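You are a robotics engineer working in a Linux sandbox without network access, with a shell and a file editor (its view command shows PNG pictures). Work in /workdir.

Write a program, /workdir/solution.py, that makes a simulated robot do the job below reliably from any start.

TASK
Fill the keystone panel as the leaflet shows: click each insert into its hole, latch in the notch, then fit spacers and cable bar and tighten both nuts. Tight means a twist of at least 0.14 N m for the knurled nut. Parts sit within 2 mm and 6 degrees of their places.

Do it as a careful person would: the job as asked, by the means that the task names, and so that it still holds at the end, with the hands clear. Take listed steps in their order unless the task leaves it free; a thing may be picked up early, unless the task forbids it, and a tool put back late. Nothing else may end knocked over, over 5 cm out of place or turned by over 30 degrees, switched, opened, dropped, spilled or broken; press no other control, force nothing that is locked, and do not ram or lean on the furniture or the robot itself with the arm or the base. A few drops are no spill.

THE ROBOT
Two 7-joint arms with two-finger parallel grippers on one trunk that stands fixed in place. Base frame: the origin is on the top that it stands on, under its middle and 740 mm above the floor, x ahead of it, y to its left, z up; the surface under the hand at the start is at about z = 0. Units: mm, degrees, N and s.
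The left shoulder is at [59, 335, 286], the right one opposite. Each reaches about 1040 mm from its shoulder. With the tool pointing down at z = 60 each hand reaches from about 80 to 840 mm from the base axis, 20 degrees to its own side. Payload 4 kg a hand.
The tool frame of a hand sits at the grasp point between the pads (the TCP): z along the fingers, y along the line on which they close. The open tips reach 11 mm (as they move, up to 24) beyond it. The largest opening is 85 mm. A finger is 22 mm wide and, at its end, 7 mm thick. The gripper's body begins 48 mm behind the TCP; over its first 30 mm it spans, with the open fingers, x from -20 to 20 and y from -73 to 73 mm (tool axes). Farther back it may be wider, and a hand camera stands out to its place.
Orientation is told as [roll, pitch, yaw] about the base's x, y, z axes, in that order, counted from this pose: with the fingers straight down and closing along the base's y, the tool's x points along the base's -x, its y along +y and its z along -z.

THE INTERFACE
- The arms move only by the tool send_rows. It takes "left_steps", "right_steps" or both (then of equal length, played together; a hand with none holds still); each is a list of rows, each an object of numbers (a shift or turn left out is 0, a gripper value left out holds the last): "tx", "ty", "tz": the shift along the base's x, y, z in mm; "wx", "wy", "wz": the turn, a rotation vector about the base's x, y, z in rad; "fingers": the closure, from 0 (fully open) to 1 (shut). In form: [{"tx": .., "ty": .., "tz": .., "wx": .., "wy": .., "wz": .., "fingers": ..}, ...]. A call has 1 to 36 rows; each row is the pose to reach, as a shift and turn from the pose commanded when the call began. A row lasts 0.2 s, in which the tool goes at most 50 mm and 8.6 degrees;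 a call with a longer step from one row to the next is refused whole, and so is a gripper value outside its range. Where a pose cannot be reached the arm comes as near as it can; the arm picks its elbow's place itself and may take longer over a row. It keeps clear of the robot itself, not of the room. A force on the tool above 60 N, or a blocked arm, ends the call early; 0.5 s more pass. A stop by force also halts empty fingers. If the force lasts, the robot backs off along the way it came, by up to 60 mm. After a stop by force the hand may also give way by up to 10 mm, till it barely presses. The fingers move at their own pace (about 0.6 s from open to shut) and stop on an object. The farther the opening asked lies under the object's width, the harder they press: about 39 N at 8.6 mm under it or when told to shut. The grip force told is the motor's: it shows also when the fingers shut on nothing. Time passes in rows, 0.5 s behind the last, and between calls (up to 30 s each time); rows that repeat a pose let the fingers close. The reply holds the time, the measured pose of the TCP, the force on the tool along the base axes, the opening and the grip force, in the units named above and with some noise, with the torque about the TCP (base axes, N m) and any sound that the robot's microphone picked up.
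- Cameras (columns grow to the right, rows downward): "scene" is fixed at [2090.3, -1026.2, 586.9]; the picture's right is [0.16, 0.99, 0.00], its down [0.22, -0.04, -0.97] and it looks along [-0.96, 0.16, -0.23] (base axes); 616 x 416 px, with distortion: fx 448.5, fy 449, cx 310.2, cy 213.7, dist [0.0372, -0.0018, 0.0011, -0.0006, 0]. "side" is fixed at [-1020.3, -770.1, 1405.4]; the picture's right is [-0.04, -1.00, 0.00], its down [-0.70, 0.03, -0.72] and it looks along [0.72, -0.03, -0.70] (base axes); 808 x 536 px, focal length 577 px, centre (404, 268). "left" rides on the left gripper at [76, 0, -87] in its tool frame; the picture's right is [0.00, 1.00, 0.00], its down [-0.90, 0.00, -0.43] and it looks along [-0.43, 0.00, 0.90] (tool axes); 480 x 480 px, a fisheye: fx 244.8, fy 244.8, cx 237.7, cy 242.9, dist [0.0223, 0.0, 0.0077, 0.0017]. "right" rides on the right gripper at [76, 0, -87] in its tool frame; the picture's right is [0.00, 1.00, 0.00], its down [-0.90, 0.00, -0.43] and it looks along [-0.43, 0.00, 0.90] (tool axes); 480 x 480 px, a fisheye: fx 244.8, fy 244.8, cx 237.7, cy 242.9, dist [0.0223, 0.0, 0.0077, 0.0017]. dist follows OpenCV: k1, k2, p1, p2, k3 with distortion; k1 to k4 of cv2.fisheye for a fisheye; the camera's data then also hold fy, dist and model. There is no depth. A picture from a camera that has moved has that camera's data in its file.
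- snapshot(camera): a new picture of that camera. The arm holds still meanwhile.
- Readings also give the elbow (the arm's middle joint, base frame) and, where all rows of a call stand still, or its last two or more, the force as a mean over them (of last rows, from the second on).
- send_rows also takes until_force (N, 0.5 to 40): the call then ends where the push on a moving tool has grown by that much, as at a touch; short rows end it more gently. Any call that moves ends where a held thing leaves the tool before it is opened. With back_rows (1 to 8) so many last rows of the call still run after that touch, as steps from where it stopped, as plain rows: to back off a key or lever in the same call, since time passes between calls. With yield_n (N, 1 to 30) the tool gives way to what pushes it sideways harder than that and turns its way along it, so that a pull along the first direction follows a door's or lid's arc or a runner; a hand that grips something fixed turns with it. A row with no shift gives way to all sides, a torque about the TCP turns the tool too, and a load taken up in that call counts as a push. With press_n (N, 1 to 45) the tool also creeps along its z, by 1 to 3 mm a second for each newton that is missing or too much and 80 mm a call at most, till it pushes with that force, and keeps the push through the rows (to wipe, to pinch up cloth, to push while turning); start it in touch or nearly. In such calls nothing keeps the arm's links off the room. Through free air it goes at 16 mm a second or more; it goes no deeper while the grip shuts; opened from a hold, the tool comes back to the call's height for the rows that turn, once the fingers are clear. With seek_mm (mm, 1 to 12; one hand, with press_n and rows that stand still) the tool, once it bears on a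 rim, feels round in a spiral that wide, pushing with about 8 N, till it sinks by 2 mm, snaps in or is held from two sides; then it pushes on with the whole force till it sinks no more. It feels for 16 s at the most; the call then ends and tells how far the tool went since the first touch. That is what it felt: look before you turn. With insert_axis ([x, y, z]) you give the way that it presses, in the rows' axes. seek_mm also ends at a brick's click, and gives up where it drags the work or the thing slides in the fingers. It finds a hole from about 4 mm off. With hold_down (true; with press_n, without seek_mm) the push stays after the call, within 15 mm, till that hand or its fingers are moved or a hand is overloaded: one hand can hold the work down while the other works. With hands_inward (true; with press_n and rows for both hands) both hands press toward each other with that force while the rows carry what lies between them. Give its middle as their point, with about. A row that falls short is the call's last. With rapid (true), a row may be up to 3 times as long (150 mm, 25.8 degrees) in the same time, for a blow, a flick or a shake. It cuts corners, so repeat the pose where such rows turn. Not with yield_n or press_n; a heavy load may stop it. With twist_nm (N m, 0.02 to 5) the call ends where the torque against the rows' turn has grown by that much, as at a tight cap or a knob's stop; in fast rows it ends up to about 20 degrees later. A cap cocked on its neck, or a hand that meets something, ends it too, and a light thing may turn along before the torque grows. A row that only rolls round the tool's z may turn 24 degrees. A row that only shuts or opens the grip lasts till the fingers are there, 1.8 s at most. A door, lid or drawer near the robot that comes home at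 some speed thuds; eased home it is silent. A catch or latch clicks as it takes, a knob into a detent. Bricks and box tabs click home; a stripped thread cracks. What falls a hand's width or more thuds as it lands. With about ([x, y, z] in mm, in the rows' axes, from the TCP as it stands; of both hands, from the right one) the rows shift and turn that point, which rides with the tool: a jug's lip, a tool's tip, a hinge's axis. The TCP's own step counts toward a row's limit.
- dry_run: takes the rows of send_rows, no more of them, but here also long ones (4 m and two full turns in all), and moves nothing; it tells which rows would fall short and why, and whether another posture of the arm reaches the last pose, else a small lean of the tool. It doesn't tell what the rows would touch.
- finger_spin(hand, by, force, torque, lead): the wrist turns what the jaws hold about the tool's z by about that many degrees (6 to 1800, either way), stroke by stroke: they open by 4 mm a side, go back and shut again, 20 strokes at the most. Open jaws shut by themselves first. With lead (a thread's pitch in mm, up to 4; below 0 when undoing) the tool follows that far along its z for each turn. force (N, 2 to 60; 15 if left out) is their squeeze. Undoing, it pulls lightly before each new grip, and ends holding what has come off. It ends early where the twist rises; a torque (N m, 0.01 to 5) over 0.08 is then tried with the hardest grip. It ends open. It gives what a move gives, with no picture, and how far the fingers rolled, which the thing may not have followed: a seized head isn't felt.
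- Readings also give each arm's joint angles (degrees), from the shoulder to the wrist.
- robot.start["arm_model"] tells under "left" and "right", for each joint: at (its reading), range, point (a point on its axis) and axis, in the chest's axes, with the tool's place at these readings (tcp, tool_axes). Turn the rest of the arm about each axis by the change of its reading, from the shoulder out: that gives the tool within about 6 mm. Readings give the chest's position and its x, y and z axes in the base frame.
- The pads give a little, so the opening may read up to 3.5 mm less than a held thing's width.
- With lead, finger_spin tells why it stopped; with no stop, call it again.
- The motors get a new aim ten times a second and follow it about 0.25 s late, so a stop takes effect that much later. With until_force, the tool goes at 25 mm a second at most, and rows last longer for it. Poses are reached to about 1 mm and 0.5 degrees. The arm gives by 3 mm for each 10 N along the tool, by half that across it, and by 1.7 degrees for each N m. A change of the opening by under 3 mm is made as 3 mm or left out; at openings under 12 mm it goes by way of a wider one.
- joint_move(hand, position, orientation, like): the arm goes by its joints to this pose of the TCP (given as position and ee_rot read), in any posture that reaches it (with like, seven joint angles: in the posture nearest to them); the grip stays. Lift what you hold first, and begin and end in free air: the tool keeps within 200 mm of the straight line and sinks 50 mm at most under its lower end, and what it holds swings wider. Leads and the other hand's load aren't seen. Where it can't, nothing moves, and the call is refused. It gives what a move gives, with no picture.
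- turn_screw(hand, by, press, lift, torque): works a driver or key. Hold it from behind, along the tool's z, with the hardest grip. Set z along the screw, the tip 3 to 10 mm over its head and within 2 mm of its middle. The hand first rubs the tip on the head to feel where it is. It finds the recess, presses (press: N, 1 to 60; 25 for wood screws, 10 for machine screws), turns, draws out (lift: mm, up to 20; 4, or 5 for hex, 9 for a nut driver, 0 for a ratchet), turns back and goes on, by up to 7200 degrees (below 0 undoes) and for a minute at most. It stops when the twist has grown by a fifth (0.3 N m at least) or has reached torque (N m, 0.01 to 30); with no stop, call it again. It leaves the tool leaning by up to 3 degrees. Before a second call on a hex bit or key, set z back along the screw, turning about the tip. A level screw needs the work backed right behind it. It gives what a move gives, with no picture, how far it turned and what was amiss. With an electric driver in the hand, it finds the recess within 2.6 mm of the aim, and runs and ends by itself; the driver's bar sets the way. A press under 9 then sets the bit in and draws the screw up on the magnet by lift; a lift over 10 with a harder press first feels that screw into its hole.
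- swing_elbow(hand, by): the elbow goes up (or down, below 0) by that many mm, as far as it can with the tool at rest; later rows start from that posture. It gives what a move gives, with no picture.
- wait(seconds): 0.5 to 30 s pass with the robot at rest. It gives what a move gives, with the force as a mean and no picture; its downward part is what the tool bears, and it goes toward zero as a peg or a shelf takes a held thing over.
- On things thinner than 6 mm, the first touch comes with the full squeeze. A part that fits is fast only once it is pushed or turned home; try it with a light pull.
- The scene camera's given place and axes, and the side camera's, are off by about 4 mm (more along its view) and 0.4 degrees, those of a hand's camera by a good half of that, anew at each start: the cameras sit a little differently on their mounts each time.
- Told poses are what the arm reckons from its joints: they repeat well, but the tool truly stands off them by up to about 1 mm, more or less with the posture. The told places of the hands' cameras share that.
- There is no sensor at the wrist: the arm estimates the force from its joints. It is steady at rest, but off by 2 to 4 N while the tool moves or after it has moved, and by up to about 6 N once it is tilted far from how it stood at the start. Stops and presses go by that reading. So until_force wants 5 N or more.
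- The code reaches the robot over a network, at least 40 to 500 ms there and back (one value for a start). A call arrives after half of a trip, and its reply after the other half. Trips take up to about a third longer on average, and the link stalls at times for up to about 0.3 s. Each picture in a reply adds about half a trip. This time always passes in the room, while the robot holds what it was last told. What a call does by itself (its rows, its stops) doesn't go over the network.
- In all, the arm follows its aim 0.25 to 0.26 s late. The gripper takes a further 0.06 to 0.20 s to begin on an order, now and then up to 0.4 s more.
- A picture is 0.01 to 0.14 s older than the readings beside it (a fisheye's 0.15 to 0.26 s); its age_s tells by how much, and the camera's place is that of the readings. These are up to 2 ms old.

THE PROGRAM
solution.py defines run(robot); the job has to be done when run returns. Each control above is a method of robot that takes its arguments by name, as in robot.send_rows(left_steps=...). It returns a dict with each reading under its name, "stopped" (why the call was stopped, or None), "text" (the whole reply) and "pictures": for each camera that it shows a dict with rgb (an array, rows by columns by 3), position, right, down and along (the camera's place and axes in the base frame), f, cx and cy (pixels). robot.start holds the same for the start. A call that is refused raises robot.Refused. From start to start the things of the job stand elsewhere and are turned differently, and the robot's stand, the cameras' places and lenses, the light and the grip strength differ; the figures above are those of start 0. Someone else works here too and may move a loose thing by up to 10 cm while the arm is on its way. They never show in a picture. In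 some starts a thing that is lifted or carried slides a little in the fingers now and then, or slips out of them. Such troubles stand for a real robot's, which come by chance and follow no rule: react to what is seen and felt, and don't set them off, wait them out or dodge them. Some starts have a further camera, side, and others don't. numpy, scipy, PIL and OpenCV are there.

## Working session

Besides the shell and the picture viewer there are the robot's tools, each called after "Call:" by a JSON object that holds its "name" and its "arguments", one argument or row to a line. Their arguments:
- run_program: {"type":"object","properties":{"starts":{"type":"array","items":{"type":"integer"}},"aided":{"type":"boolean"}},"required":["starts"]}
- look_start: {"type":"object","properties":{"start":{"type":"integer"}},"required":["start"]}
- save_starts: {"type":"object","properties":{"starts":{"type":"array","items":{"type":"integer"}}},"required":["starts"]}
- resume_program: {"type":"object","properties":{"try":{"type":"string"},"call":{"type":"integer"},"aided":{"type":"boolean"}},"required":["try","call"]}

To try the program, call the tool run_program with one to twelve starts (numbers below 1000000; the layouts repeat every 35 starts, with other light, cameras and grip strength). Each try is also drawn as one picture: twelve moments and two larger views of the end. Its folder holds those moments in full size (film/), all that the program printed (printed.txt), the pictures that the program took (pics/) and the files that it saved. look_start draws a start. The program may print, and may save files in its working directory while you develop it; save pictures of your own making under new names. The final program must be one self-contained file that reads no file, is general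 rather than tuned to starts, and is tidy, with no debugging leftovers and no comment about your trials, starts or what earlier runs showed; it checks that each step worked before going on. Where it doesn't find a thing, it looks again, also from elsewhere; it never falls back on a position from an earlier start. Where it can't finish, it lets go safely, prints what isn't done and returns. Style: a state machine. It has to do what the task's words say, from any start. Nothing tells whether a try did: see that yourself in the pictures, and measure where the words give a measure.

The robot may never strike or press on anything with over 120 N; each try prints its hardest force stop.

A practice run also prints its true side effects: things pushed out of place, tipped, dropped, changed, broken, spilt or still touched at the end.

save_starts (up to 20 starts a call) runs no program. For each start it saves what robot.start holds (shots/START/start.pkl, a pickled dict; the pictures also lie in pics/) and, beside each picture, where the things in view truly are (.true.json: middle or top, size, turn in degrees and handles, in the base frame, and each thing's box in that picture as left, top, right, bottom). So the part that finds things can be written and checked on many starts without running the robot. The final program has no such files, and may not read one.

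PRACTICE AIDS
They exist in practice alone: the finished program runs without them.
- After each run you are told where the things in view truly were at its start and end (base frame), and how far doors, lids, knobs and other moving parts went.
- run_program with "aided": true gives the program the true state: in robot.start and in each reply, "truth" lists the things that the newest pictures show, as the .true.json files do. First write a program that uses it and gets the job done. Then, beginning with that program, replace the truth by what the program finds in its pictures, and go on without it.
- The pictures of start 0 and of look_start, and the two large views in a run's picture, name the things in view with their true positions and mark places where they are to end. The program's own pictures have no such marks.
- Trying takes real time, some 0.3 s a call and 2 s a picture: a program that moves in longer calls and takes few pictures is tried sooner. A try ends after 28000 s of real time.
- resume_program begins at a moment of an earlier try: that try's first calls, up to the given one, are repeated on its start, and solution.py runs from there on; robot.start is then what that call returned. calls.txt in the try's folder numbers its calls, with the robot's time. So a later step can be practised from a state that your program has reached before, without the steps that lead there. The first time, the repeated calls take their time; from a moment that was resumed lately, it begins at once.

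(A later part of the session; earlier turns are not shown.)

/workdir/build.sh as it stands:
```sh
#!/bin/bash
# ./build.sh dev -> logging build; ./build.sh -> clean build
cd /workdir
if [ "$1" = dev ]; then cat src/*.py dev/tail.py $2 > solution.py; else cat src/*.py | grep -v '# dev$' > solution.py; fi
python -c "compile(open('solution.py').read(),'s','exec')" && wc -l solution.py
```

Call:
{"name": "run_program", "arguments": {
  "starts": [287,322,288,290,302,308,280,284,305,292,293,295]
}}

```text
start 287: the program ran to its end; ended at 1523 s after 950 calls; force stops 0; side effects: none; picture: runs/046_start287/film.png
truly, at the start (base frame, mm): bar spacer middle [449.0, -10.0, 34.0], turned -110.0 degrees; bar spacer middle [719.0, -13.0, 20.0], turned 96.0 degrees; cable bar middle [370.0, 36.0, 26.0], turned 0.0 degrees; panel jack middle [213.0, -162.0, 9.0], turned 135.0 degrees; panel jack middle [124.0, 47.0, 23.0], turned 130.0 degrees; panel jack middle [230.0, -26.0, 31.0], turned 12.0 degrees; coax coupler middle [398.0, -26.0, 31.0], turned -5.0 degrees; panel jack middle [438.0, -173.0, 9.0], turned -28.0 degrees; panel jack middle [197.0, 24.0, 23.0], turned -169.0 degrees; panel jack middle [484.0, -16.0, 23.0], turned 0.0 degrees; blanking insert middle [63.0, -12.0, 11.0], turned 150.0 degrees; knurled nut middle [714.0, -75.0, 8.0], turned -70.0 degrees; knurled nut middle [641.0, 5.0, 22.0], turned -153.0 degrees; keystone panel leaflet middle [370.0, 170.0, 133.0], turned 0.0 degrees; keystone panel middle [370.0, -100.0, 41.0], turned 0.0 degrees; panel work board middle [370.0, -38.0, 14.0], turned 0.0 degrees
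truly, at the end (base frame, mm): bar spacer middle [257.0, -100.0, 36.0], turned -96.0 degrees; bar spacer middle [482.0, -100.0, 36.0], turned 97.0 degrees; cable bar middle [370.0, -100.0, 59.0], turned 0.0 degrees; panel jack middle [286.0, -100.0, 32.0], turned 0.0 degrees; panel jack middle [310.0, -100.0, 32.0], turned 0.0 degrees; panel jack middle [334.0, -100.0, 32.0], turned 0.0 degrees; coax coupler middle [358.0, -101.0, 32.0], turned 0.0 degrees; panel jack middle [382.0, -101.0, 32.0], turned 0.0 degrees; panel jack middle [406.0, -101.0, 32.0], turned -1.0 degrees; panel jack middle [430.0, -101.0, 32.0], turned 0.0 degrees; blanking insert middle [454.0, -101.0, 26.0], turned 0.0 degrees; knurled nut middle [482.0, -101.0, 69.0], turned -92.0 degrees; knurled nut middle [258.0, -100.0, 69.0], turned -164.0 degrees; panel work board middle [370.0, -38.0, 14.0], turned 0.0 degrees; keystone panel middle [370.0, -100.0, 41.0], turned 0.0 degrees; keystone panel leaflet middle [370.0, 170.0, 133.0], turned 0.0 degrees
SET_DOWN: the right arm was stopped: stopped in row 7 (right hand): the held thing left the tool; the commanded pose is now the measured one
ALIGN: the cable bar slid in the fingers
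The panel is filled and both nuts are tight.
calls 950 pics 184 t 1522.8 cpu 87

start 322: the program ran to its end; ended at 1382 s after 853 calls; force stops 0; side effects: none; picture: runs/046_start322/film.png
truly, at the start (base frame, mm): bar spacer middle [449.0, -10.0, 34.0], turned -110.0 degrees; bar spacer middle [719.0, -13.0, 20.0], turned 96.0 degrees; cable bar middle [370.0, 36.0, 26.0], turned 0.0 degrees; panel jack middle [213.0, -162.0, 9.0], turned 135.0 degrees; panel jack middle [124.0, 47.0, 23.0], turned 130.0 degrees; panel jack middle [230.0, -26.0, 31.0], turned 12.0 degrees; coax coupler middle [398.0, -26.0, 31.0], turned -5.0 degrees; panel jack middle [438.0, -173.0, 9.0], turned -28.0 degrees; panel jack middle [197.0, 24.0, 23.0], turned -169.0 degrees; panel jack middle [484.0, -16.0, 23.0], turned 0.0 degrees; blanking insert middle [63.0, -12.0, 11.0], turned 150.0 degrees; knurled nut middle [714.0, -75.0, 8.0], turned -70.0 degrees; knurled nut middle [641.0, 5.0, 22.0], turned -153.0 degrees; keystone panel leaflet middle [370.0, 170.0, 133.0], turned 0.0 degrees; keystone panel middle [370.0, -100.0, 41.0], turned 0.0 degrees; panel work board middle [370.0, -38.0, 14.0], turned 0.0 degrees
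truly, at the end (base frame, mm): bar spacer middle [258.0, -99.0, 36.0], turned -96.0 degrees; bar spacer middle [482.0, -100.0, 36.0], turned 96.0 degrees; cable bar middle [370.0, -99.0, 59.0], turned 0.0 degrees; panel jack middle [286.0, -100.0, 33.0], turned 0.0 degrees; panel jack middle [310.0, -100.0, 32.0], turned 0.0 degrees; panel jack middle [334.0, -100.0, 32.0], turned 0.0 degrees; coax coupler middle [358.0, -100.0, 32.0], turned -1.0 degrees; panel jack middle [382.0, -100.0, 32.0], turned 0.0 degrees; panel jack middle [406.0, -101.0, 32.0], turned 0.0 degrees; panel jack middle [430.0, -101.0, 33.0], turned 0.0 degrees; blanking insert middle [454.0, -101.0, 26.0], turned 0.0 degrees; knurled nut middle [482.0, -101.0, 69.0], turned -88.0 degrees; knurled nut middle [258.0, -99.0, 69.0], turned -175.0 degrees; panel work board middle [370.0, -38.0, 14.0], turned 0.0 degrees; keystone panel middle [370.0, -100.0, 41.0], turned 0.0 degrees; keystone panel leaflet middle [370.0, 170.0, 133.0], turned 0.0 degrees
The panel is filled and both nuts are tight.
calls 853 pics 164 t 1382.1 cpu 81

start 288: the program ran to its end; ended at 1827 s after 1168 calls; force stops 0; side effects: none; picture: runs/046_start288/film.png
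truly, at the start (base frame, mm): bar spacer middle [615.0, -38.0, 34.0], turned -78.0 degrees; bar spacer middle [577.0, -157.0, 20.0], turned 77.0 degrees; cable bar middle [420.0, 36.0, 26.0], turned 0.0 degrees; panel jack middle [483.0, -157.0, 9.0], turned 4.0 degrees; panel jack middle [181.0, -163.0, 10.0], turned -148.0 degrees; panel jack middle [280.0, -26.0, 31.0], turned 12.0 degrees; coax coupler middle [448.0, -26.0, 31.0], turned -5.0 degrees; panel jack middle [241.0, 15.0, 23.0], turned -116.0 degrees; panel jack middle [727.0, -37.0, 9.0], turned 68.0 degrees; panel jack middle [159.0, 26.0, 23.0], turned -48.0 degrees; blanking insert middle [109.0, -76.0, 9.0], turned -76.0 degrees; knurled nut middle [637.0, -189.0, 8.0], turned -40.0 degrees; knurled nut middle [653.0, -41.0, 22.0], turned -105.0 degrees; keystone panel leaflet middle [395.0, 184.0, 133.0], turned -1.0 degrees; panel work board middle [420.0, -38.0, 14.0], turned 0.0 degrees; keystone panel middle [420.0, -100.0, 41.0], turned 0.0 degrees
truly, at the end (base frame, mm): bar spacer middle [532.0, -100.0, 36.0], turned -83.0 degrees; bar spacer middle [308.0, -99.0, 36.0], turned 119.0 degrees; cable bar middle [420.0, -100.0, 59.0], turned 0.0 degrees; panel jack middle [336.0, -100.0, 32.0], turned 0.0 degrees; panel jack middle [360.0, -100.0, 33.0], turned 0.0 degrees; panel jack middle [384.0, -100.0, 32.0], turned 0.0 degrees; coax coupler middle [408.0, -100.0, 32.0], turned 0.0 degrees; panel jack middle [432.0, -100.0, 32.0], turned 0.0 degrees; panel jack middle [456.0, -101.0, 32.0], turned 0.0 degrees; panel jack middle [480.0, -101.0, 32.0], turned 0.0 degrees; blanking insert middle [504.0, -101.0, 26.0], turned -1.0 degrees; knurled nut middle [308.0, -100.0, 69.0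], turned -33.0 degrees; knurled nut middle [532.0, -101.0, 69.0], turned -124.0 degrees; panel work board middle [420.0, -38.0, 14.0], turned 0.0 degrees; keystone panel middle [420.0, -100.0, 41.0], turned 0.0 degrees; keystone panel leaflet middle [395.0, 184.0, 133.0], turned -1.0 degrees
SET_DOWN: the right arm was stopped: stopped in row 7 (right hand): the held thing left the tool; the commanded pose is now the measured one
SET_DOWN: the right arm was stopped: stopped in row 16 (right hand): the held thing left the tool; the commanded pose is now the measured one
ALIGN: the red jack slid in the fingers
SET_DOWN: the right arm was stopped: stopped in row 7 (right hand): the held thing left the tool; the commanded pose is now the measured one
ALIGN: the right arm was stopped: stopped in row 13 (right hand): the held thing left the tool; the commanded pose is now the measured one
The panel is filled and both nuts are tight.
calls 1168 pics 233 t 1826.5 cpu 117

start 290: the program ran to its end; ended at 1478 s after 859 calls; force stops 0; side effects: none; picture: runs/046_start290/film.png
truly, at the start (base frame, mm): bar spacer middle [715.0, -168.0, 20.0], turned 151.0 degrees; bar spacer middle [647.0, -192.0, 20.0], turned -7.0 degrees; cable bar middle [470.0, 36.0, 26.0], turned 0.0 degrees; panel jack middle [295.0, 23.0, 23.0], turned -152.0 degrees; panel jack middle [231.0, -184.0, 9.0], turned -73.0 degrees; panel jack middle [330.0, -26.0, 31.0], turned 12.0 degrees; coax coupler middle [498.0, -26.0, 31.0], turned -5.0 degrees; panel jack middle [335.0, -166.0, 9.0], turned 154.0 degrees; panel jack middle [806.0, -42.0, 9.0], turned 39.0 degrees; panel jack middle [225.0, -47.0, 23.0], turned 10.0 degrees; blanking insert middle [183.0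, -155.0, 9.0], turned -100.0 degrees; knurled nut middle [798.0, 18.0, 8.0], turned 170.0 degrees; knurled nut middle [646.0, 38.0, 22.0], turned 23.0 degrees; keystone panel leaflet middle [478.0, 182.0, 133.0], turned 2.0 degrees; panel work board middle [470.0, -38.0, 14.0], turned 0.0 degrees; keystone panel middle [470.0, -100.0, 41.0], turned 0.0 degrees
truly, at the end (base frame, mm): bar spacer middle [582.0, -101.0, 36.0], turned 166.0 degrees; bar spacer middle [358.0, -99.0, 36.0], turned 23.0 degrees; cable bar middle [470.0, -100.0, 59.0], turned -1.0 degrees; panel jack middle [386.0, -100.0, 32.0], turned 0.0 degrees; panel jack middle [410.0, -100.0, 33.0], turned 0.0 degrees; panel jack middle [434.0, -100.0, 32.0], turned 0.0 degrees; coax coupler middle [458.0, -100.0, 32.0], turned -1.0 degrees; panel jack middle [482.0, -100.0, 32.0], turned 0.0 degrees; panel jack middle [506.0, -100.0, 33.0], turned 0.0 degrees; panel jack middle [530.0, -101.0, 32.0], turned 0.0 degrees; blanking insert middle [554.0, -101.0, 26.0], turned -1.0 degrees; knurled nut middle [582.0, -101.0, 69.0], turned -124.0 degrees; knurled nut middle [358.0, -99.0, 69.0], turned -3.0 degrees; panel work board middle [470.0, -38.0, 14.0], turned 0.0 degrees; keystone panel middle [470.0, -100.0, 41.0], turned 0.0 degrees; keystone panel leaflet middle [478.0, 182.0, 133.0], turned 2.0 degrees
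The panel is filled and both nuts are tight.
calls 859 pics 162 t 1478.2 cpu 66

start 302: the program ran to its end; ended at 1788 s after 1059 calls; force stops 0; side effects: none; picture: runs/046_start302/film.png
truly, at the start (base frame, mm): bar spacer middle [594.0, -41.0, 34.0], turned -149.0 degrees; bar spacer middle [690.0, 11.0, 34.0], turned 175.0 degrees; cable bar middle [470.0, 36.0, 26.0], turned 0.0 degrees; panel jack middle [662.0, -155.0, 15.0], turned -100.0 degrees; panel jack middle [243.0, -123.0, 23.0], turned 150.0 degrees; panel jack middle [330.0, -26.0, 31.0], turned 12.0 degrees; coax coupler middle [498.0, -26.0, 31.0], turned -5.0 degrees; panel jack middle [137.0, -95.0, 9.0], turned 24.0 degrees; panel jack middle [716.0, -127.0, 23.0], turned -47.0 degrees; panel jack middle [640.0, -18.0, 23.0], turned 117.0 degrees; blanking insert middle [204.0, -152.0, 9.0], turned 63.0 degrees; knurled nut middle [771.0, 24.0, 9.0], turned 93.0 degrees; knurled nut middle [753.0, -81.0, 22.0], turned 64.0 degrees; keystone panel leaflet middle [454.0, 195.0, 133.0], turned 4.0 degrees; panel work board middle [470.0, -38.0, 14.0], turned 0.0 degrees; keystone panel middle [470.0, -100.0, 41.0], turned 0.0 degrees
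truly, at the end (base frame, mm): bar spacer middle [357.0, -99.0, 36.0], turned -133.0 degrees; bar spacer middle [582.0, -100.0, 36.0], turned -167.0 degrees; cable bar middle [470.0, -100.0, 59.0], turned 0.0 degrees; panel jack middle [386.0, -100.0, 32.0], turned 0.0 degrees; panel jack middle [410.0, -100.0, 32.0], turned -1.0 degrees; panel jack middle [434.0, -100.0, 32.0], turned 0.0 degrees; coax coupler middle [458.0, -100.0, 32.0], turned 0.0 degrees; panel jack middle [482.0, -100.0, 33.0], turned -1.0 degrees; panel jack middle [506.0, -100.0, 32.0], turned 0.0 degrees; panel jack middle [530.0, -100.0, 32.0], turned -1.0 degrees; blanking insert middle [554.0, -101.0, 26.0], turned 0.0 degrees; knurled nut middle [582.0, -101.0, 69.0], turned -179.0 degrees; knurled nut middle [358.0, -99.0, 69.0], turned -32.0 degrees; panel work board middle [470.0, -38.0, 14.0], turned 0.0 degrees; keystone panel middle [470.0, -100.0, 41.0], turned 0.0 degrees; keystone panel leaflet middle [454.0, 195.0, 133.0], turned 4.0 degrees
ALIGN: the right arm was stopped: stopped in row 11 (right hand): the held thing left the tool; the commanded pose is now the measured one
ALIGN: the right arm was stopped: stopped in row 8 (right hand): the held thing left the tool; the commanded pose is now the measured one
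The panel is filled and both nuts are tight.
calls 1059 pics 204 t 1787.4 cpu 93

start 308: the program ran to its end; ended at 1580 s after 1024 calls; force stops 0; side effects: none; picture: runs/046_start308/film.png
truly, at the start (base frame, mm): bar spacer middle [727.0, -54.0, 20.0], turned -17.0 degrees; bar spacer middle [666.0, -169.0, 6.0], turned -60.0 degrees; cable bar middle [420.0, 36.0, 26.0], turned 0.0 degrees; panel jack middle [613.0, -204.0, 9.0], turned -44.0 degrees; panel jack middle [167.0, -49.0, 23.0], turned 102.0 degrees; panel jack middle [280.0, -26.0, 31.0], turned 12.0 degrees; coax coupler middle [448.0, -26.0, 31.0], turned -5.0 degrees; panel jack middle [374.0, -15.0, 23.0], turned 33.0 degrees; panel jack middle [639.0, -62.0, 23.0], turned 173.0 degrees; panel jack middle [436.0, -158.0, 9.0], turned -96.0 degrees; blanking insert middle [330.0, -50.0, 23.0], turned -15.0 degrees; knurled nut middle [620.0, 47.0, 22.0], turned 55.0 degrees; knurled nut middle [666.0, -190.0, 8.0], turned 95.0 degrees; keystone panel leaflet middle [392.0, 195.0, 133.0], turned -7.0 degrees; keystone panel middle [420.0, -100.0, 41.0], turned 0.0 degrees; panel work board middle [420.0, -38.0, 14.0], turned 0.0 degrees
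truly, at the end (base frame, mm): bar spacer middle [532.0, -101.0, 36.0], turned -10.0 degrees; bar spacer middle [307.0, -99.0, 36.0], turned 1.0 degrees; cable bar middle [419.0, -101.0, 59.0], turned 0.0 degrees; panel jack middle [336.0, -100.0, 32.0], turned -1.0 degrees; panel jack middle [360.0, -100.0, 32.0], turned 0.0 degrees; panel jack middle [384.0, -100.0, 33.0], turned 0.0 degrees; coax coupler middle [408.0, -100.0, 32.0], turned -1.0 degrees; panel jack middle [432.0, -100.0, 32.0], turned -1.0 degrees; panel jack middle [456.0, -100.0, 32.0], turned 0.0 degrees; panel jack middle [480.0, -101.0, 32.0], turned -1.0 degrees; blanking insert middle [504.0, -101.0, 26.0], turned 0.0 degrees; knurled nut middle [308.0, -99.0, 69.0], turned 32.0 degrees; knurled nut middle [532.0, -101.0, 69.0], turned 88.0 degrees; panel work board middle [420.0, -38.0, 14.0], turned 0.0 degrees; keystone panel middle [420.0, -100.0, 41.0], turned 0.0 degrees; keystone panel leaflet middle [392.0, 195.0, 133.0], turned -7.0 degrees
truly, parts that move: brown shipping carton back bottom flap turns from 90 (shut) to 0 (open) degrees: 0 at the start, 0 to 0 on the way, 0 at the end; brown shipping carton back wall turns from 90 (shut) to 0 (open) degrees: 178 at the start, 178 to 178 on the way, 178 at the end; brown shipping carton left wall turns from 90 (shut) to 0 (open) degrees: 2 at the start, 2 to 2 on the way, 2 at the end; brown shipping carton left bottom flap turns from 90 (shut) to 0 (open) degrees: 0 at the start, 0 to 0 on the way, 0 at the end; brown shipping carton right bottom flap turns from 90 (shut) to 0 (open) degrees: -0 at the start, -0 to -0 on the way, -0 at the end; brown shipping carton front bottom flap turns from 90 (shut) to 0 (open) degrees: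 0 at the start, 0 to 0 on the way, 0 at the end
PICK: the nut has moved
The panel is filled and both nuts are tight.
calls 1024 pics 192 t 1580.1 cpu 88

start 280: the program ran to its end; ended at 1787 s after 1103 calls; force stops 0; side effects: none; picture: runs/046_start280/film.png
truly, at the start (base frame, mm): bar spacer middle [295.0, -22.0, 34.0], turned 97.0 degrees; bar spacer middle [521.0, -56.0, 34.0], turned -178.0 degrees; cable bar middle [370.0, 36.0, 26.0], turned 0.0 degrees; panel jack middle [542.0, 37.0, 23.0], turned -103.0 degrees; panel jack middle [178.0, -194.0, 9.0], turned -28.0 degrees; panel jack middle [230.0, -26.0, 31.0], turned 12.0 degrees; coax coupler middle [398.0, -26.0, 31.0], turned -5.0 degrees; panel jack middle [55.0, -123.0, 9.0], turned -136.0 degrees; panel jack middle [606.0, -100.0, 23.0], turned -150.0 degrees; panel jack middle [173.0, 0.0, 23.0], turned 107.0 degrees; blanking insert middle [310.0, -154.0, 9.0], turned -54.0 degrees; knurled nut middle [491.0, -186.0, 8.0], turned 101.0 degrees; knurled nut middle [527.0, -25.0, 22.0], turned 179.0 degrees; keystone panel leaflet middle [357.0, 178.0, 133.0], turned -1.0 degrees; panel work board middle [370.0, -38.0, 14.0], turned 0.0 degrees; keystone panel middle [370.0, -100.0, 41.0], turned 0.0 degrees
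truly, at the end (base frame, mm): bar spacer middle [258.0, -100.0, 36.0], turned 95.0 degrees; bar spacer middle [482.0, -101.0, 36.0], turned -177.0 degrees; cable bar middle [370.0, -101.0, 59.0], turned 0.0 degrees; panel jack middle [286.0, -100.0, 32.0], turned 0.0 degrees; panel jack middle [310.0, -100.0, 33.0], turned 0.0 degrees; panel jack middle [334.0, -100.0, 32.0], turned 1.0 degrees; coax coupler middle [358.0, -100.0, 32.0], turned 0.0 degrees; panel jack middle [382.0, -100.0, 32.0], turned 0.0 degrees; panel jack middle [406.0, -101.0, 33.0], turned 0.0 degrees; panel jack middle [430.0, -101.0, 33.0], turned 0.0 degrees; blanking insert middle [454.0, -101.0, 26.0], turned -1.0 degrees; knurled nut middle [258.0, -99.0, 69.0], turned 103.0 degrees; knurled nut middle [482.0, -101.0, 69.0], turned 163.0 degrees; panel work board middle [370.0, -38.0, 14.0], turned 0.0 degrees; keystone panel middle [370.0, -100.0, 41.0], turned 0.0 degrees; keystone panel leaflet middle [357.0, 178.0, 133.0], turned -1.0 degrees
SET_DOWN: the left arm was stopped: stopped in row 12 (left hand): the held thing left the tool; the commanded pose is now the measured one
LOCATE: the red jack is not where it was last seen
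ALIGN: the right arm was stopped: stopped in row 1 (right hand): the held thing left the tool; the commanded pose is now the measured one
The panel is filled and both nuts are tight.
calls 1103 pics 222 t 1787.1 cpu 135

start 284: the program ran to its end; ended at 1766 s after 1123 calls; force stops 0; side effects: none; picture: runs/046_start284/film.png
truly, at the start (base frame, mm): bar spacer middle [551.0, -200.0, 20.0], turned 29.0 degrees; bar spacer middle [606.0, -159.0, 6.0], turned -177.0 degrees; cable bar middle [420.0, 36.0, 26.0], turned 0.0 degrees; panel jack middle [760.0, -58.0, 9.0], turned 19.0 degrees; panel jack middle [260.0, 42.0, 23.0], turned 16.0 degrees; panel jack middle [280.0, -26.0, 31.0], turned 12.0 degrees; coax coupler middle [448.0, -26.0, 31.0], turned -5.0 degrees; panel jack middle [143.0, -89.0, 23.0], turned 80.0 degrees; panel jack middle [630.0, 10.0, 23.0], turned 92.0 degrees; panel jack middle [197.0, -149.0, 17.0], turned -90.0 degrees; blanking insert middle [179.0, -197.0, 9.0], turned -49.0 degrees; knurled nut middle [699.0, -188.0, 8.0], turned -169.0 degrees; knurled nut middle [770.0, -19.0, 8.0], turned -61.0 degrees; keystone panel leaflet middle [391.0, 197.0, 133.0], turned 5.0 degrees; keystone panel middle [420.0, -100.0, 41.0], turned 0.0 degrees; panel work board middle [420.0, -38.0, 14.0], turned 0.0 degrees
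truly, at the end (base frame, mm): bar spacer middle [308.0, -100.0, 36.0], turned 58.0 degrees; bar spacer middle [532.0, -101.0, 36.0], turned -143.0 degrees; cable bar middle [421.0, -101.0, 59.0], turned 0.0 degrees; panel jack middle [336.0, -100.0, 32.0], turned -1.0 degrees; panel jack middle [360.0, -100.0, 32.0], turned 0.0 degrees; panel jack middle [384.0, -100.0, 32.0], turned 0.0 degrees; coax coupler middle [408.0, -100.0, 32.0], turned 0.0 degrees; panel jack middle [432.0, -100.0, 32.0], turned -1.0 degrees; panel jack middle [456.0, -100.0, 32.0], turned 0.0 degrees; panel jack middle [480.0, -101.0, 33.0], turned 0.0 degrees; blanking insert middle [504.0, -101.0, 26.0], turned 0.0 degrees; knurled nut middle [308.0, -99.0, 69.0], turned -172.0 degrees; knurled nut middle [532.0, -101.0, 69.0], turned -37.0 degrees; panel work board middle [420.0, -38.0, 14.0], turned 0.0 degrees; keystone panel middle [420.0, -100.0, 41.0], turned 0.0 degrees; keystone panel leaflet middle [391.0, 197.0, 133.0], turned 5.0 degrees
PICK: the right arm was stopped as it rose: stopped in row 4 (right hand): the held thing left the tool; the commanded pose is now the measured one
SET_DOWN: the right arm was stopped: stopped in row 13 (right hand): the held thing left the tool; the commanded pose is now the measured one
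The panel is filled and both nuts are tight.
calls 1123 pics 223 t 1766.2 cpu 129

start 305: the program ran to its end; ended at 1580 s after 973 calls; force stops 0; side effects: none; picture: runs/046_start305/film.png
truly, at the start (base frame, mm): bar spacer middle [400.0, -367.0, 34.0], turned -152.0 degrees; bar spacer middle [519.0, -523.0, 34.0], turned 133.0 degrees; cable bar middle [393.0, -271.0, 26.0], turned -45.0 degrees; panel jack middle [575.0, -440.0, 23.0], turned -36.0 degrees; panel jack middle [158.0, -111.0, 23.0], turned 21.0 degrees; panel jack middle [250.0, -217.0, 31.0], turned -33.0 degrees; coax coupler middle [369.0, -335.0, 31.0], turned -50.0 degrees; panel jack middle [150.0, -302.0, 17.0], turned -131.0 degrees; panel jack middle [544.0, -576.0, 10.0], turned -54.0 degrees; panel jack middle [54.0, -143.0, 9.0], turned 179.0 degrees; blanking insert middle [307.0, -296.0, 23.0], turned -61.0 degrees; knurled nut middle [523.0, -443.0, 22.0], turned 47.0 degrees; knurled nut middle [294.0, -518.0, 8.0], turned -66.0 degrees; keystone panel leaflet middle [488.0, -177.0, 133.0], turned -45.0 degrees; keystone panel middle [297.0, -368.0, 41.0], turned -45.0 degrees; panel work board middle [341.0, -324.0, 14.0], turned -45.0 degrees
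truly, at the end (base frame, mm): bar spacer middle [218.0, -289.0, 36.0], turned -171.0 degrees; bar spacer middle [376.0, -448.0, 36.0], turned 128.0 degrees; cable bar middle [297.0, -369.0, 59.0], turned -45.0 degrees; panel jack middle [238.0, -309.0, 33.0], turned -45.0 degrees; panel jack middle [254.0, -326.0, 32.0], turned -46.0 degrees; panel jack middle [271.0, -343.0, 32.0], turned -44.0 degrees; coax coupler middle [288.0, -360.0, 32.0], turned -45.0 degrees; panel jack middle [305.0, -377.0, 32.0], turned -45.0 degrees; panel jack middle [322.0, -394.0, 32.0], turned -46.0 degrees; panel jack middle [339.0, -411.0, 32.0], turned -45.0 degrees; blanking insert middle [356.0, -428.0, 26.0], turned -45.0 degrees; knurled nut middle [376.0, -447.0, 69.0], turned 28.0 degrees; knurled nut middle [218.0, -289.0, 69.0], turned -24.0 degrees; panel work board middle [341.0, -324.0, 14.0], turned -45.0 degrees; keystone panel middle [297.0, -368.0, 41.0], turned -45.0 degrees; keystone panel leaflet middle [488.0, -177.0, 133.0], turned -45.0 degrees
ALIGN: the cable bar slid in the fingers
The panel is filled and both nuts are tight.
calls 973 pics 192 t 1580.3 cpu 79

start 292: the program ran to its end; ended at 1603 s after 919 calls; force stops 0; side effects: none; picture: runs/046_start292/film.png
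truly, at the start (base frame, mm): bar spacer middle [574.0, -151.0, 20.0], turned 127.0 degrees; bar spacer middle [779.0, -63.0, 20.0], turned -127.0 degrees; cable bar middle [470.0, 36.0, 26.0], turned 0.0 degrees; panel jack middle [725.0, -151.0, 17.0], turned -102.0 degrees; panel jack middle [429.0, -156.0, 14.0], turned -77.0 degrees; panel jack middle [330.0, -26.0, 31.0], turned 12.0 degrees; coax coupler middle [498.0, -26.0, 31.0], turned -5.0 degrees; panel jack middle [269.0, -165.0, 10.0], turned 26.0 degrees; panel jack middle [688.0, -166.0, 9.0], turned -85.0 degrees; panel jack middle [146.0, -129.0, 9.0], turned -28.0 degrees; blanking insert middle [375.0, -164.0, 9.0], turned 86.0 degrees; knurled nut middle [685.0, 24.0, 22.0], turned 143.0 degrees; knurled nut middle [571.0, -210.0, 8.0], turned -51.0 degrees; keystone panel leaflet middle [469.0, 197.0, 133.0], turned -2.0 degrees; panel work board middle [470.0, -38.0, 14.0], turned 0.0 degrees; keystone panel middle [470.0, -100.0, 41.0], turned 0.0 degrees
truly, at the end (base frame, mm): bar spacer middle [359.0, -99.0, 36.0], turned 156.0 degrees; bar spacer middle [583.0, -101.0, 36.0], turned -127.0 degrees; cable bar middle [471.0, -100.0, 59.0], turned 0.0 degrees; panel jack middle [387.0, -100.0, 32.0], turned 0.0 degrees; panel jack middle [411.0, -100.0, 33.0], turned 0.0 degrees; panel jack middle [435.0, -100.0, 32.0], turned -1.0 degrees; coax coupler middle [459.0, -100.0, 32.0], turned 0.0 degrees; panel jack middle [483.0, -100.0, 32.0], turned 0.0 degrees; panel jack middle [507.0, -101.0, 32.0], turned -1.0 degrees; panel jack middle [531.0, -101.0, 32.0], turned 0.0 degrees; blanking insert middle [555.0, -101.0, 26.0], turned 0.0 degrees; knurled nut middle [583.0, -101.0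, 69.0], turned 98.0 degrees; knurled nut middle [359.0, -100.0, 69.0], turned -45.0 degrees; keystone panel middle [471.0, -100.0, 41.0], turned 0.0 degrees; panel work board middle [470.0, -38.0, 14.0], turned 0.0 degrees; keystone panel leaflet middle [469.0, 197.0, 133.0], turned -2.0 degrees
PICK: the fingers did not close on the green jack as planned
The panel is filled and both nuts are tight.
calls 919 pics 183 t 1603.0 cpu 97

start 293: the program ran to its end; ended at 1368 s after 827 calls; force stops 0; side effects: none; picture: runs/046_start293/film.png
truly, at the start (base frame, mm): bar spacer middle [548.0, -9.0, 34.0], turned 67.0 degrees; bar spacer middle [796.0, -88.0, 20.0], turned 126.0 degrees; cable bar middle [470.0, 36.0, 26.0], turned 0.0 degrees; panel jack middle [745.0, 21.0, 23.0], turned -6.0 degrees; panel jack middle [198.0, -158.0, 10.0], turned -67.0 degrees; panel jack middle [330.0, -26.0, 31.0], turned 12.0 degrees; coax coupler middle [498.0, -26.0, 31.0], turned -5.0 degrees; panel jack middle [253.0, -79.0, 23.0], turned -10.0 degrees; panel jack middle [418.0, -198.0, 9.0], turned -149.0 degrees; panel jack middle [289.0, 33.0, 23.0], turned 42.0 degrees; blanking insert middle [397.0, -52.0, 23.0], turned 145.0 degrees; knurled nut middle [633.0, 10.0, 22.0], turned 14.0 degrees; knurled nut middle [552.0, -174.0, 8.0], turned 131.0 degrees; keystone panel leaflet middle [463.0, 191.0, 133.0], turned -5.0 degrees; panel work board middle [470.0, -38.0, 14.0], turned 0.0 degrees; keystone panel middle [470.0, -100.0, 41.0], turned 0.0 degrees
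truly, at the end (base frame, mm): bar spacer middle [358.0, -99.0, 36.0], turned 67.0 degrees; bar spacer middle [582.0, -101.0, 36.0], turned 126.0 degrees; cable bar middle [470.0, -100.0, 59.0], turned 0.0 degrees; panel jack middle [386.0, -100.0, 32.0], turned 0.0 degrees; panel jack middle [410.0, -100.0, 32.0], turned 0.0 degrees; panel jack middle [434.0, -100.0, 32.0], turned -1.0 degrees; coax coupler middle [458.0, -100.0, 32.0], turned -1.0 degrees; panel jack middle [482.0, -100.0, 32.0], turned -1.0 degrees; panel jack middle [506.0, -100.0, 32.0], turned 0.0 degrees; panel jack middle [530.0, -101.0, 32.0], turned 0.0 degrees; blanking insert middle [554.0, -101.0, 26.0], turned 0.0 degrees; knurled nut middle [582.0, -101.0, 69.0], turned -5.0 degrees; knurled nut middle [358.0, -99.0, 69.0], turned 122.0 degrees; panel work board middle [470.0, -38.0, 14.0], turned 0.0 degrees; keystone panel middle [470.0, -100.0, 41.0], turned 0.0 degrees; keystone panel leaflet middle [463.0, 191.0, 133.0], turned -5.0 degrees
The panel is filled and both nuts are tight.
calls 827 pics 159 t 1368.4 cpu 72

start 295: the program ran to its end; ended at 1833 s after 1064 calls; force stops 0; side effects: none; picture: runs/046_start295/film.png
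truly, at the start (base frame, mm): bar spacer middle [745.0, -195.0, 20.0], turned 143.0 degrees; bar spacer middle [650.0, -120.0, 34.0], turned -43.0 degrees; cable bar middle [470.0, 36.0, 26.0], turned 0.0 degrees; panel jack middle [674.0, -45.0, 23.0], turned 54.0 degrees; panel jack middle [381.0, -34.0, 23.0], turned -60.0 degrees; panel jack middle [330.0, -26.0, 31.0], turned 12.0 degrees; coax coupler middle [498.0, -26.0, 31.0], turned -5.0 degrees; panel jack middle [556.0, -174.0, 9.0], turned 67.0 degrees; panel jack middle [285.0, 15.0, 23.0], turned 20.0 degrees; panel jack middle [605.0, -208.0, 9.0], turned 89.0 degrees; blanking insert middle [259.0, -165.0, 9.0], turned -133.0 degrees; knurled nut middle [671.0, 38.0, 22.0], turned -15.0 degrees; knurled nut middle [732.0, 43.0, 22.0], turned -72.0 degrees; keystone panel leaflet middle [478.0, 180.0, 133.0], turned -1.0 degrees; panel work board middle [470.0, -38.0, 14.0], turned 0.0 degrees; keystone panel middle [470.0, -100.0, 41.0], turned 0.0 degrees
truly, at the end (base frame, mm): bar spacer middle [582.0, -100.0, 36.0], turned 158.0 degrees; bar spacer middle [358.0, -100.0, 36.0], turned -26.0 degrees; cable bar middle [471.0, -100.0, 59.0], turned 0.0 degrees; panel jack middle [386.0, -100.0, 32.0], turned -1.0 degrees; panel jack middle [410.0, -100.0, 32.0], turned 0.0 degrees; panel jack middle [434.0, -100.0, 32.0], turned -1.0 degrees; coax coupler middle [458.0, -100.0, 32.0], turned -1.0 degrees; panel jack middle [482.0, -100.0, 32.0], turned -1.0 degrees; panel jack middle [506.0, -100.0, 32.0], turned 0.0 degrees; panel jack middle [530.0, -100.0, 32.0], turned -1.0 degrees; blanking insert middle [554.0, -101.0, 26.0], turned -1.0 degrees; knurled nut middle [358.0, -99.0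, 69.0], turned -75.0 degrees; knurled nut middle [582.0, -100.0, 69.0], turned -69.0 degrees; panel work board middle [470.0, -38.0, 14.0], turned 0.0 degrees; keystone panel middle [470.0, -100.0, 41.0], turned 0.0 degrees; keystone panel leaflet middle [478.0, 180.0, 133.0], turned -1.0 degrees
SET_DOWN: the right arm was stopped: stopped in row 22 (right hand): the held thing left the tool; the commanded pose is now the measured one
ALIGN: the right arm was stopped: stopped in row 16 (right hand): the held thing left the tool; the commanded pose is now the measured one
PICK: the left arm was stopped as it rose: stopped in row 4 (left hand): the held thing left the tool; the commanded pose is now the measured one
The panel is filled and both nuts are tight.
calls 1064 pics 215 t 1832.8 cpu 108
```

```bash
cd /workdir && ./build.sh && rm -rf /tmp/src_046 && cp -r src /tmp/src_046 && cp solution.py /tmp/solution_046.py && md5sum solution.py && for s in 287 322; do echo == $s; grep -v "claim\|found\|elbow" runs/046_start$s/log.txt | grep -m1 -A9 "^LOCATE blanking" | cut -c1-130; done; echo; grep -h "spin" runs/046_start*/log.txt | grep -c . ; grep -h "spin" runs/046_start*/log.txt | grep torque | cut -c1-200 | head -4; grep -h "spin" runs/046_start*/log.txt | grep -c torque; echo; grep -h -B8 "^RECOVER" runs/046_start292/log.txt | grep -v "claim\|found\|elbow" | cut -c1-140 | head -10
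```

```text
2170 solution.py
0997000b6633bef172e1e2d17af6b6bc  solution.py
== 287
LOCATE blanking insert call 560 pic 106 t 717.2 cpu 58 right J[ 35  32  10 111 -25  44 -52]
    sighting [-307.5   87.7   11. ] tilt 180 yaw 151 e 0.36 f 0.75 lead 53
    sighting [-307.5   87.7   11. ] tilt 180 yaw 151 e 0.33 f 0.46 lead 39
    sighting [-307.5   87.7   11. ] tilt 179 yaw 151 e 0.35 f 0.45 lead 51
PLAN blanking insert call 578 pic 111 t 742.7 cpu 60 right J[ 24  38 -19 128 -23  35 145]
    move right out 3 pick [ 78. -11.  30. 361.  45.] place [541. -55.  45. 315.  44.] w 20 o 34 c 18.6
PICK blanking insert call 581 pic 111 t 750.7 cpu 64 right J[ 36  50 -26 115 -23  47 144]
    last look [ 0.02  0.07 -0.  ] 0.61 0.3
    grip 20.0 20.0 [ 0.34 -0.93  1.38]
SET_DOWN blanking insert call 587 pic 112 t 758.5 cpu 64 right J[ 18  68 -55 115  18  43 104]
== 322
LOCATE blanking insert call 530 pic 102 t 659.3 cpu 61 right J[ 34  32  -5 113  10  47  14]
    sighting [-307.    87.7   11.6] tilt 180 yaw 151 e 0.34 f 0.74 lead 11
    sighting [-307.    87.8   11.9] tilt 179 yaw 151 e 0.37 f 0.69 lead 25
    sighting [-306.9   87.8   12.1] tilt 179 yaw 151 e 0.38 f 0.74 lead 54
PLAN blanking insert call 546 pic 107 t 676.5 cpu 63 right J[ 78  16  -1 141   0  22 102]
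    move right out 3 pick [ 78. -15.  32. 346.  55.] place [537. -57.  45. 300.  55.] w 20 o 30 c 12.3
PICK blanking insert call 549 pic 107 t 685.4 cpu 67 right J[ 24  57 -27 121 -35  43 154]
    last look [ 0.04 -0.05  0.14] 0.82 0.3
    grip 20.5 20.0 [ 0.32  0.92 -0.54]
SET_DOWN blanking insert call 555 pic 108 t 691.0 cpu 67 right J[ 25  57 -27 120 -35  44 153]

72
    spin 0.5 322.0 30.3 the twist at the wrist rose to the torque asked for  [ 0.16 -0.03 -0.02]
    spin 0.3 331.0 30.3 the twist at the wrist rose to the torque asked for  [ 0.22 -0.02  0.  ]
    spin 1.1 328.0 29.7 the twist at the wrist rose to the torque asked for  [-0.15  0.45 -0.17]
    spin 0.2 322.0 29.7 the twist at the wrist rose to the torque asked for  [-0.03  0.48 -0.25]
24

LOCATE green jack call 161 pic 34 t 247.1 cpu 36 right J[ 35  30 -10 117   8  46  -5]
    sighting [-40.5 -55.8  15. ] tilt 74 yaw -78 e 0.58 f 1.39 lead 143
PLAN green jack call 170 pic 37 t 256.5 cpu 39 right J[ 29  40  -9 107  18  59  10]
    move right out 2 pick [ 438. -169.   32.  124.  -40.] place [414. -28.  44. 120. -13.] w 34 o 48 c 8.6
PICK green jack call 175 pic 37 t 270.1 cpu 42 right J[  1  48   2  98 -37  65 -30]
    last look [ 0.09  0.02 -0.09] 1.39 0.57
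    grip 24.8 34.0 [-0.49 -0.51  1.  ]
!! PICK: the fingers did not close on the green jack as planned
RECOVER green jack call 179 pic 38 t 274.9 cpu 42 right J[  0  52   1  98 -38  62 -26]
```

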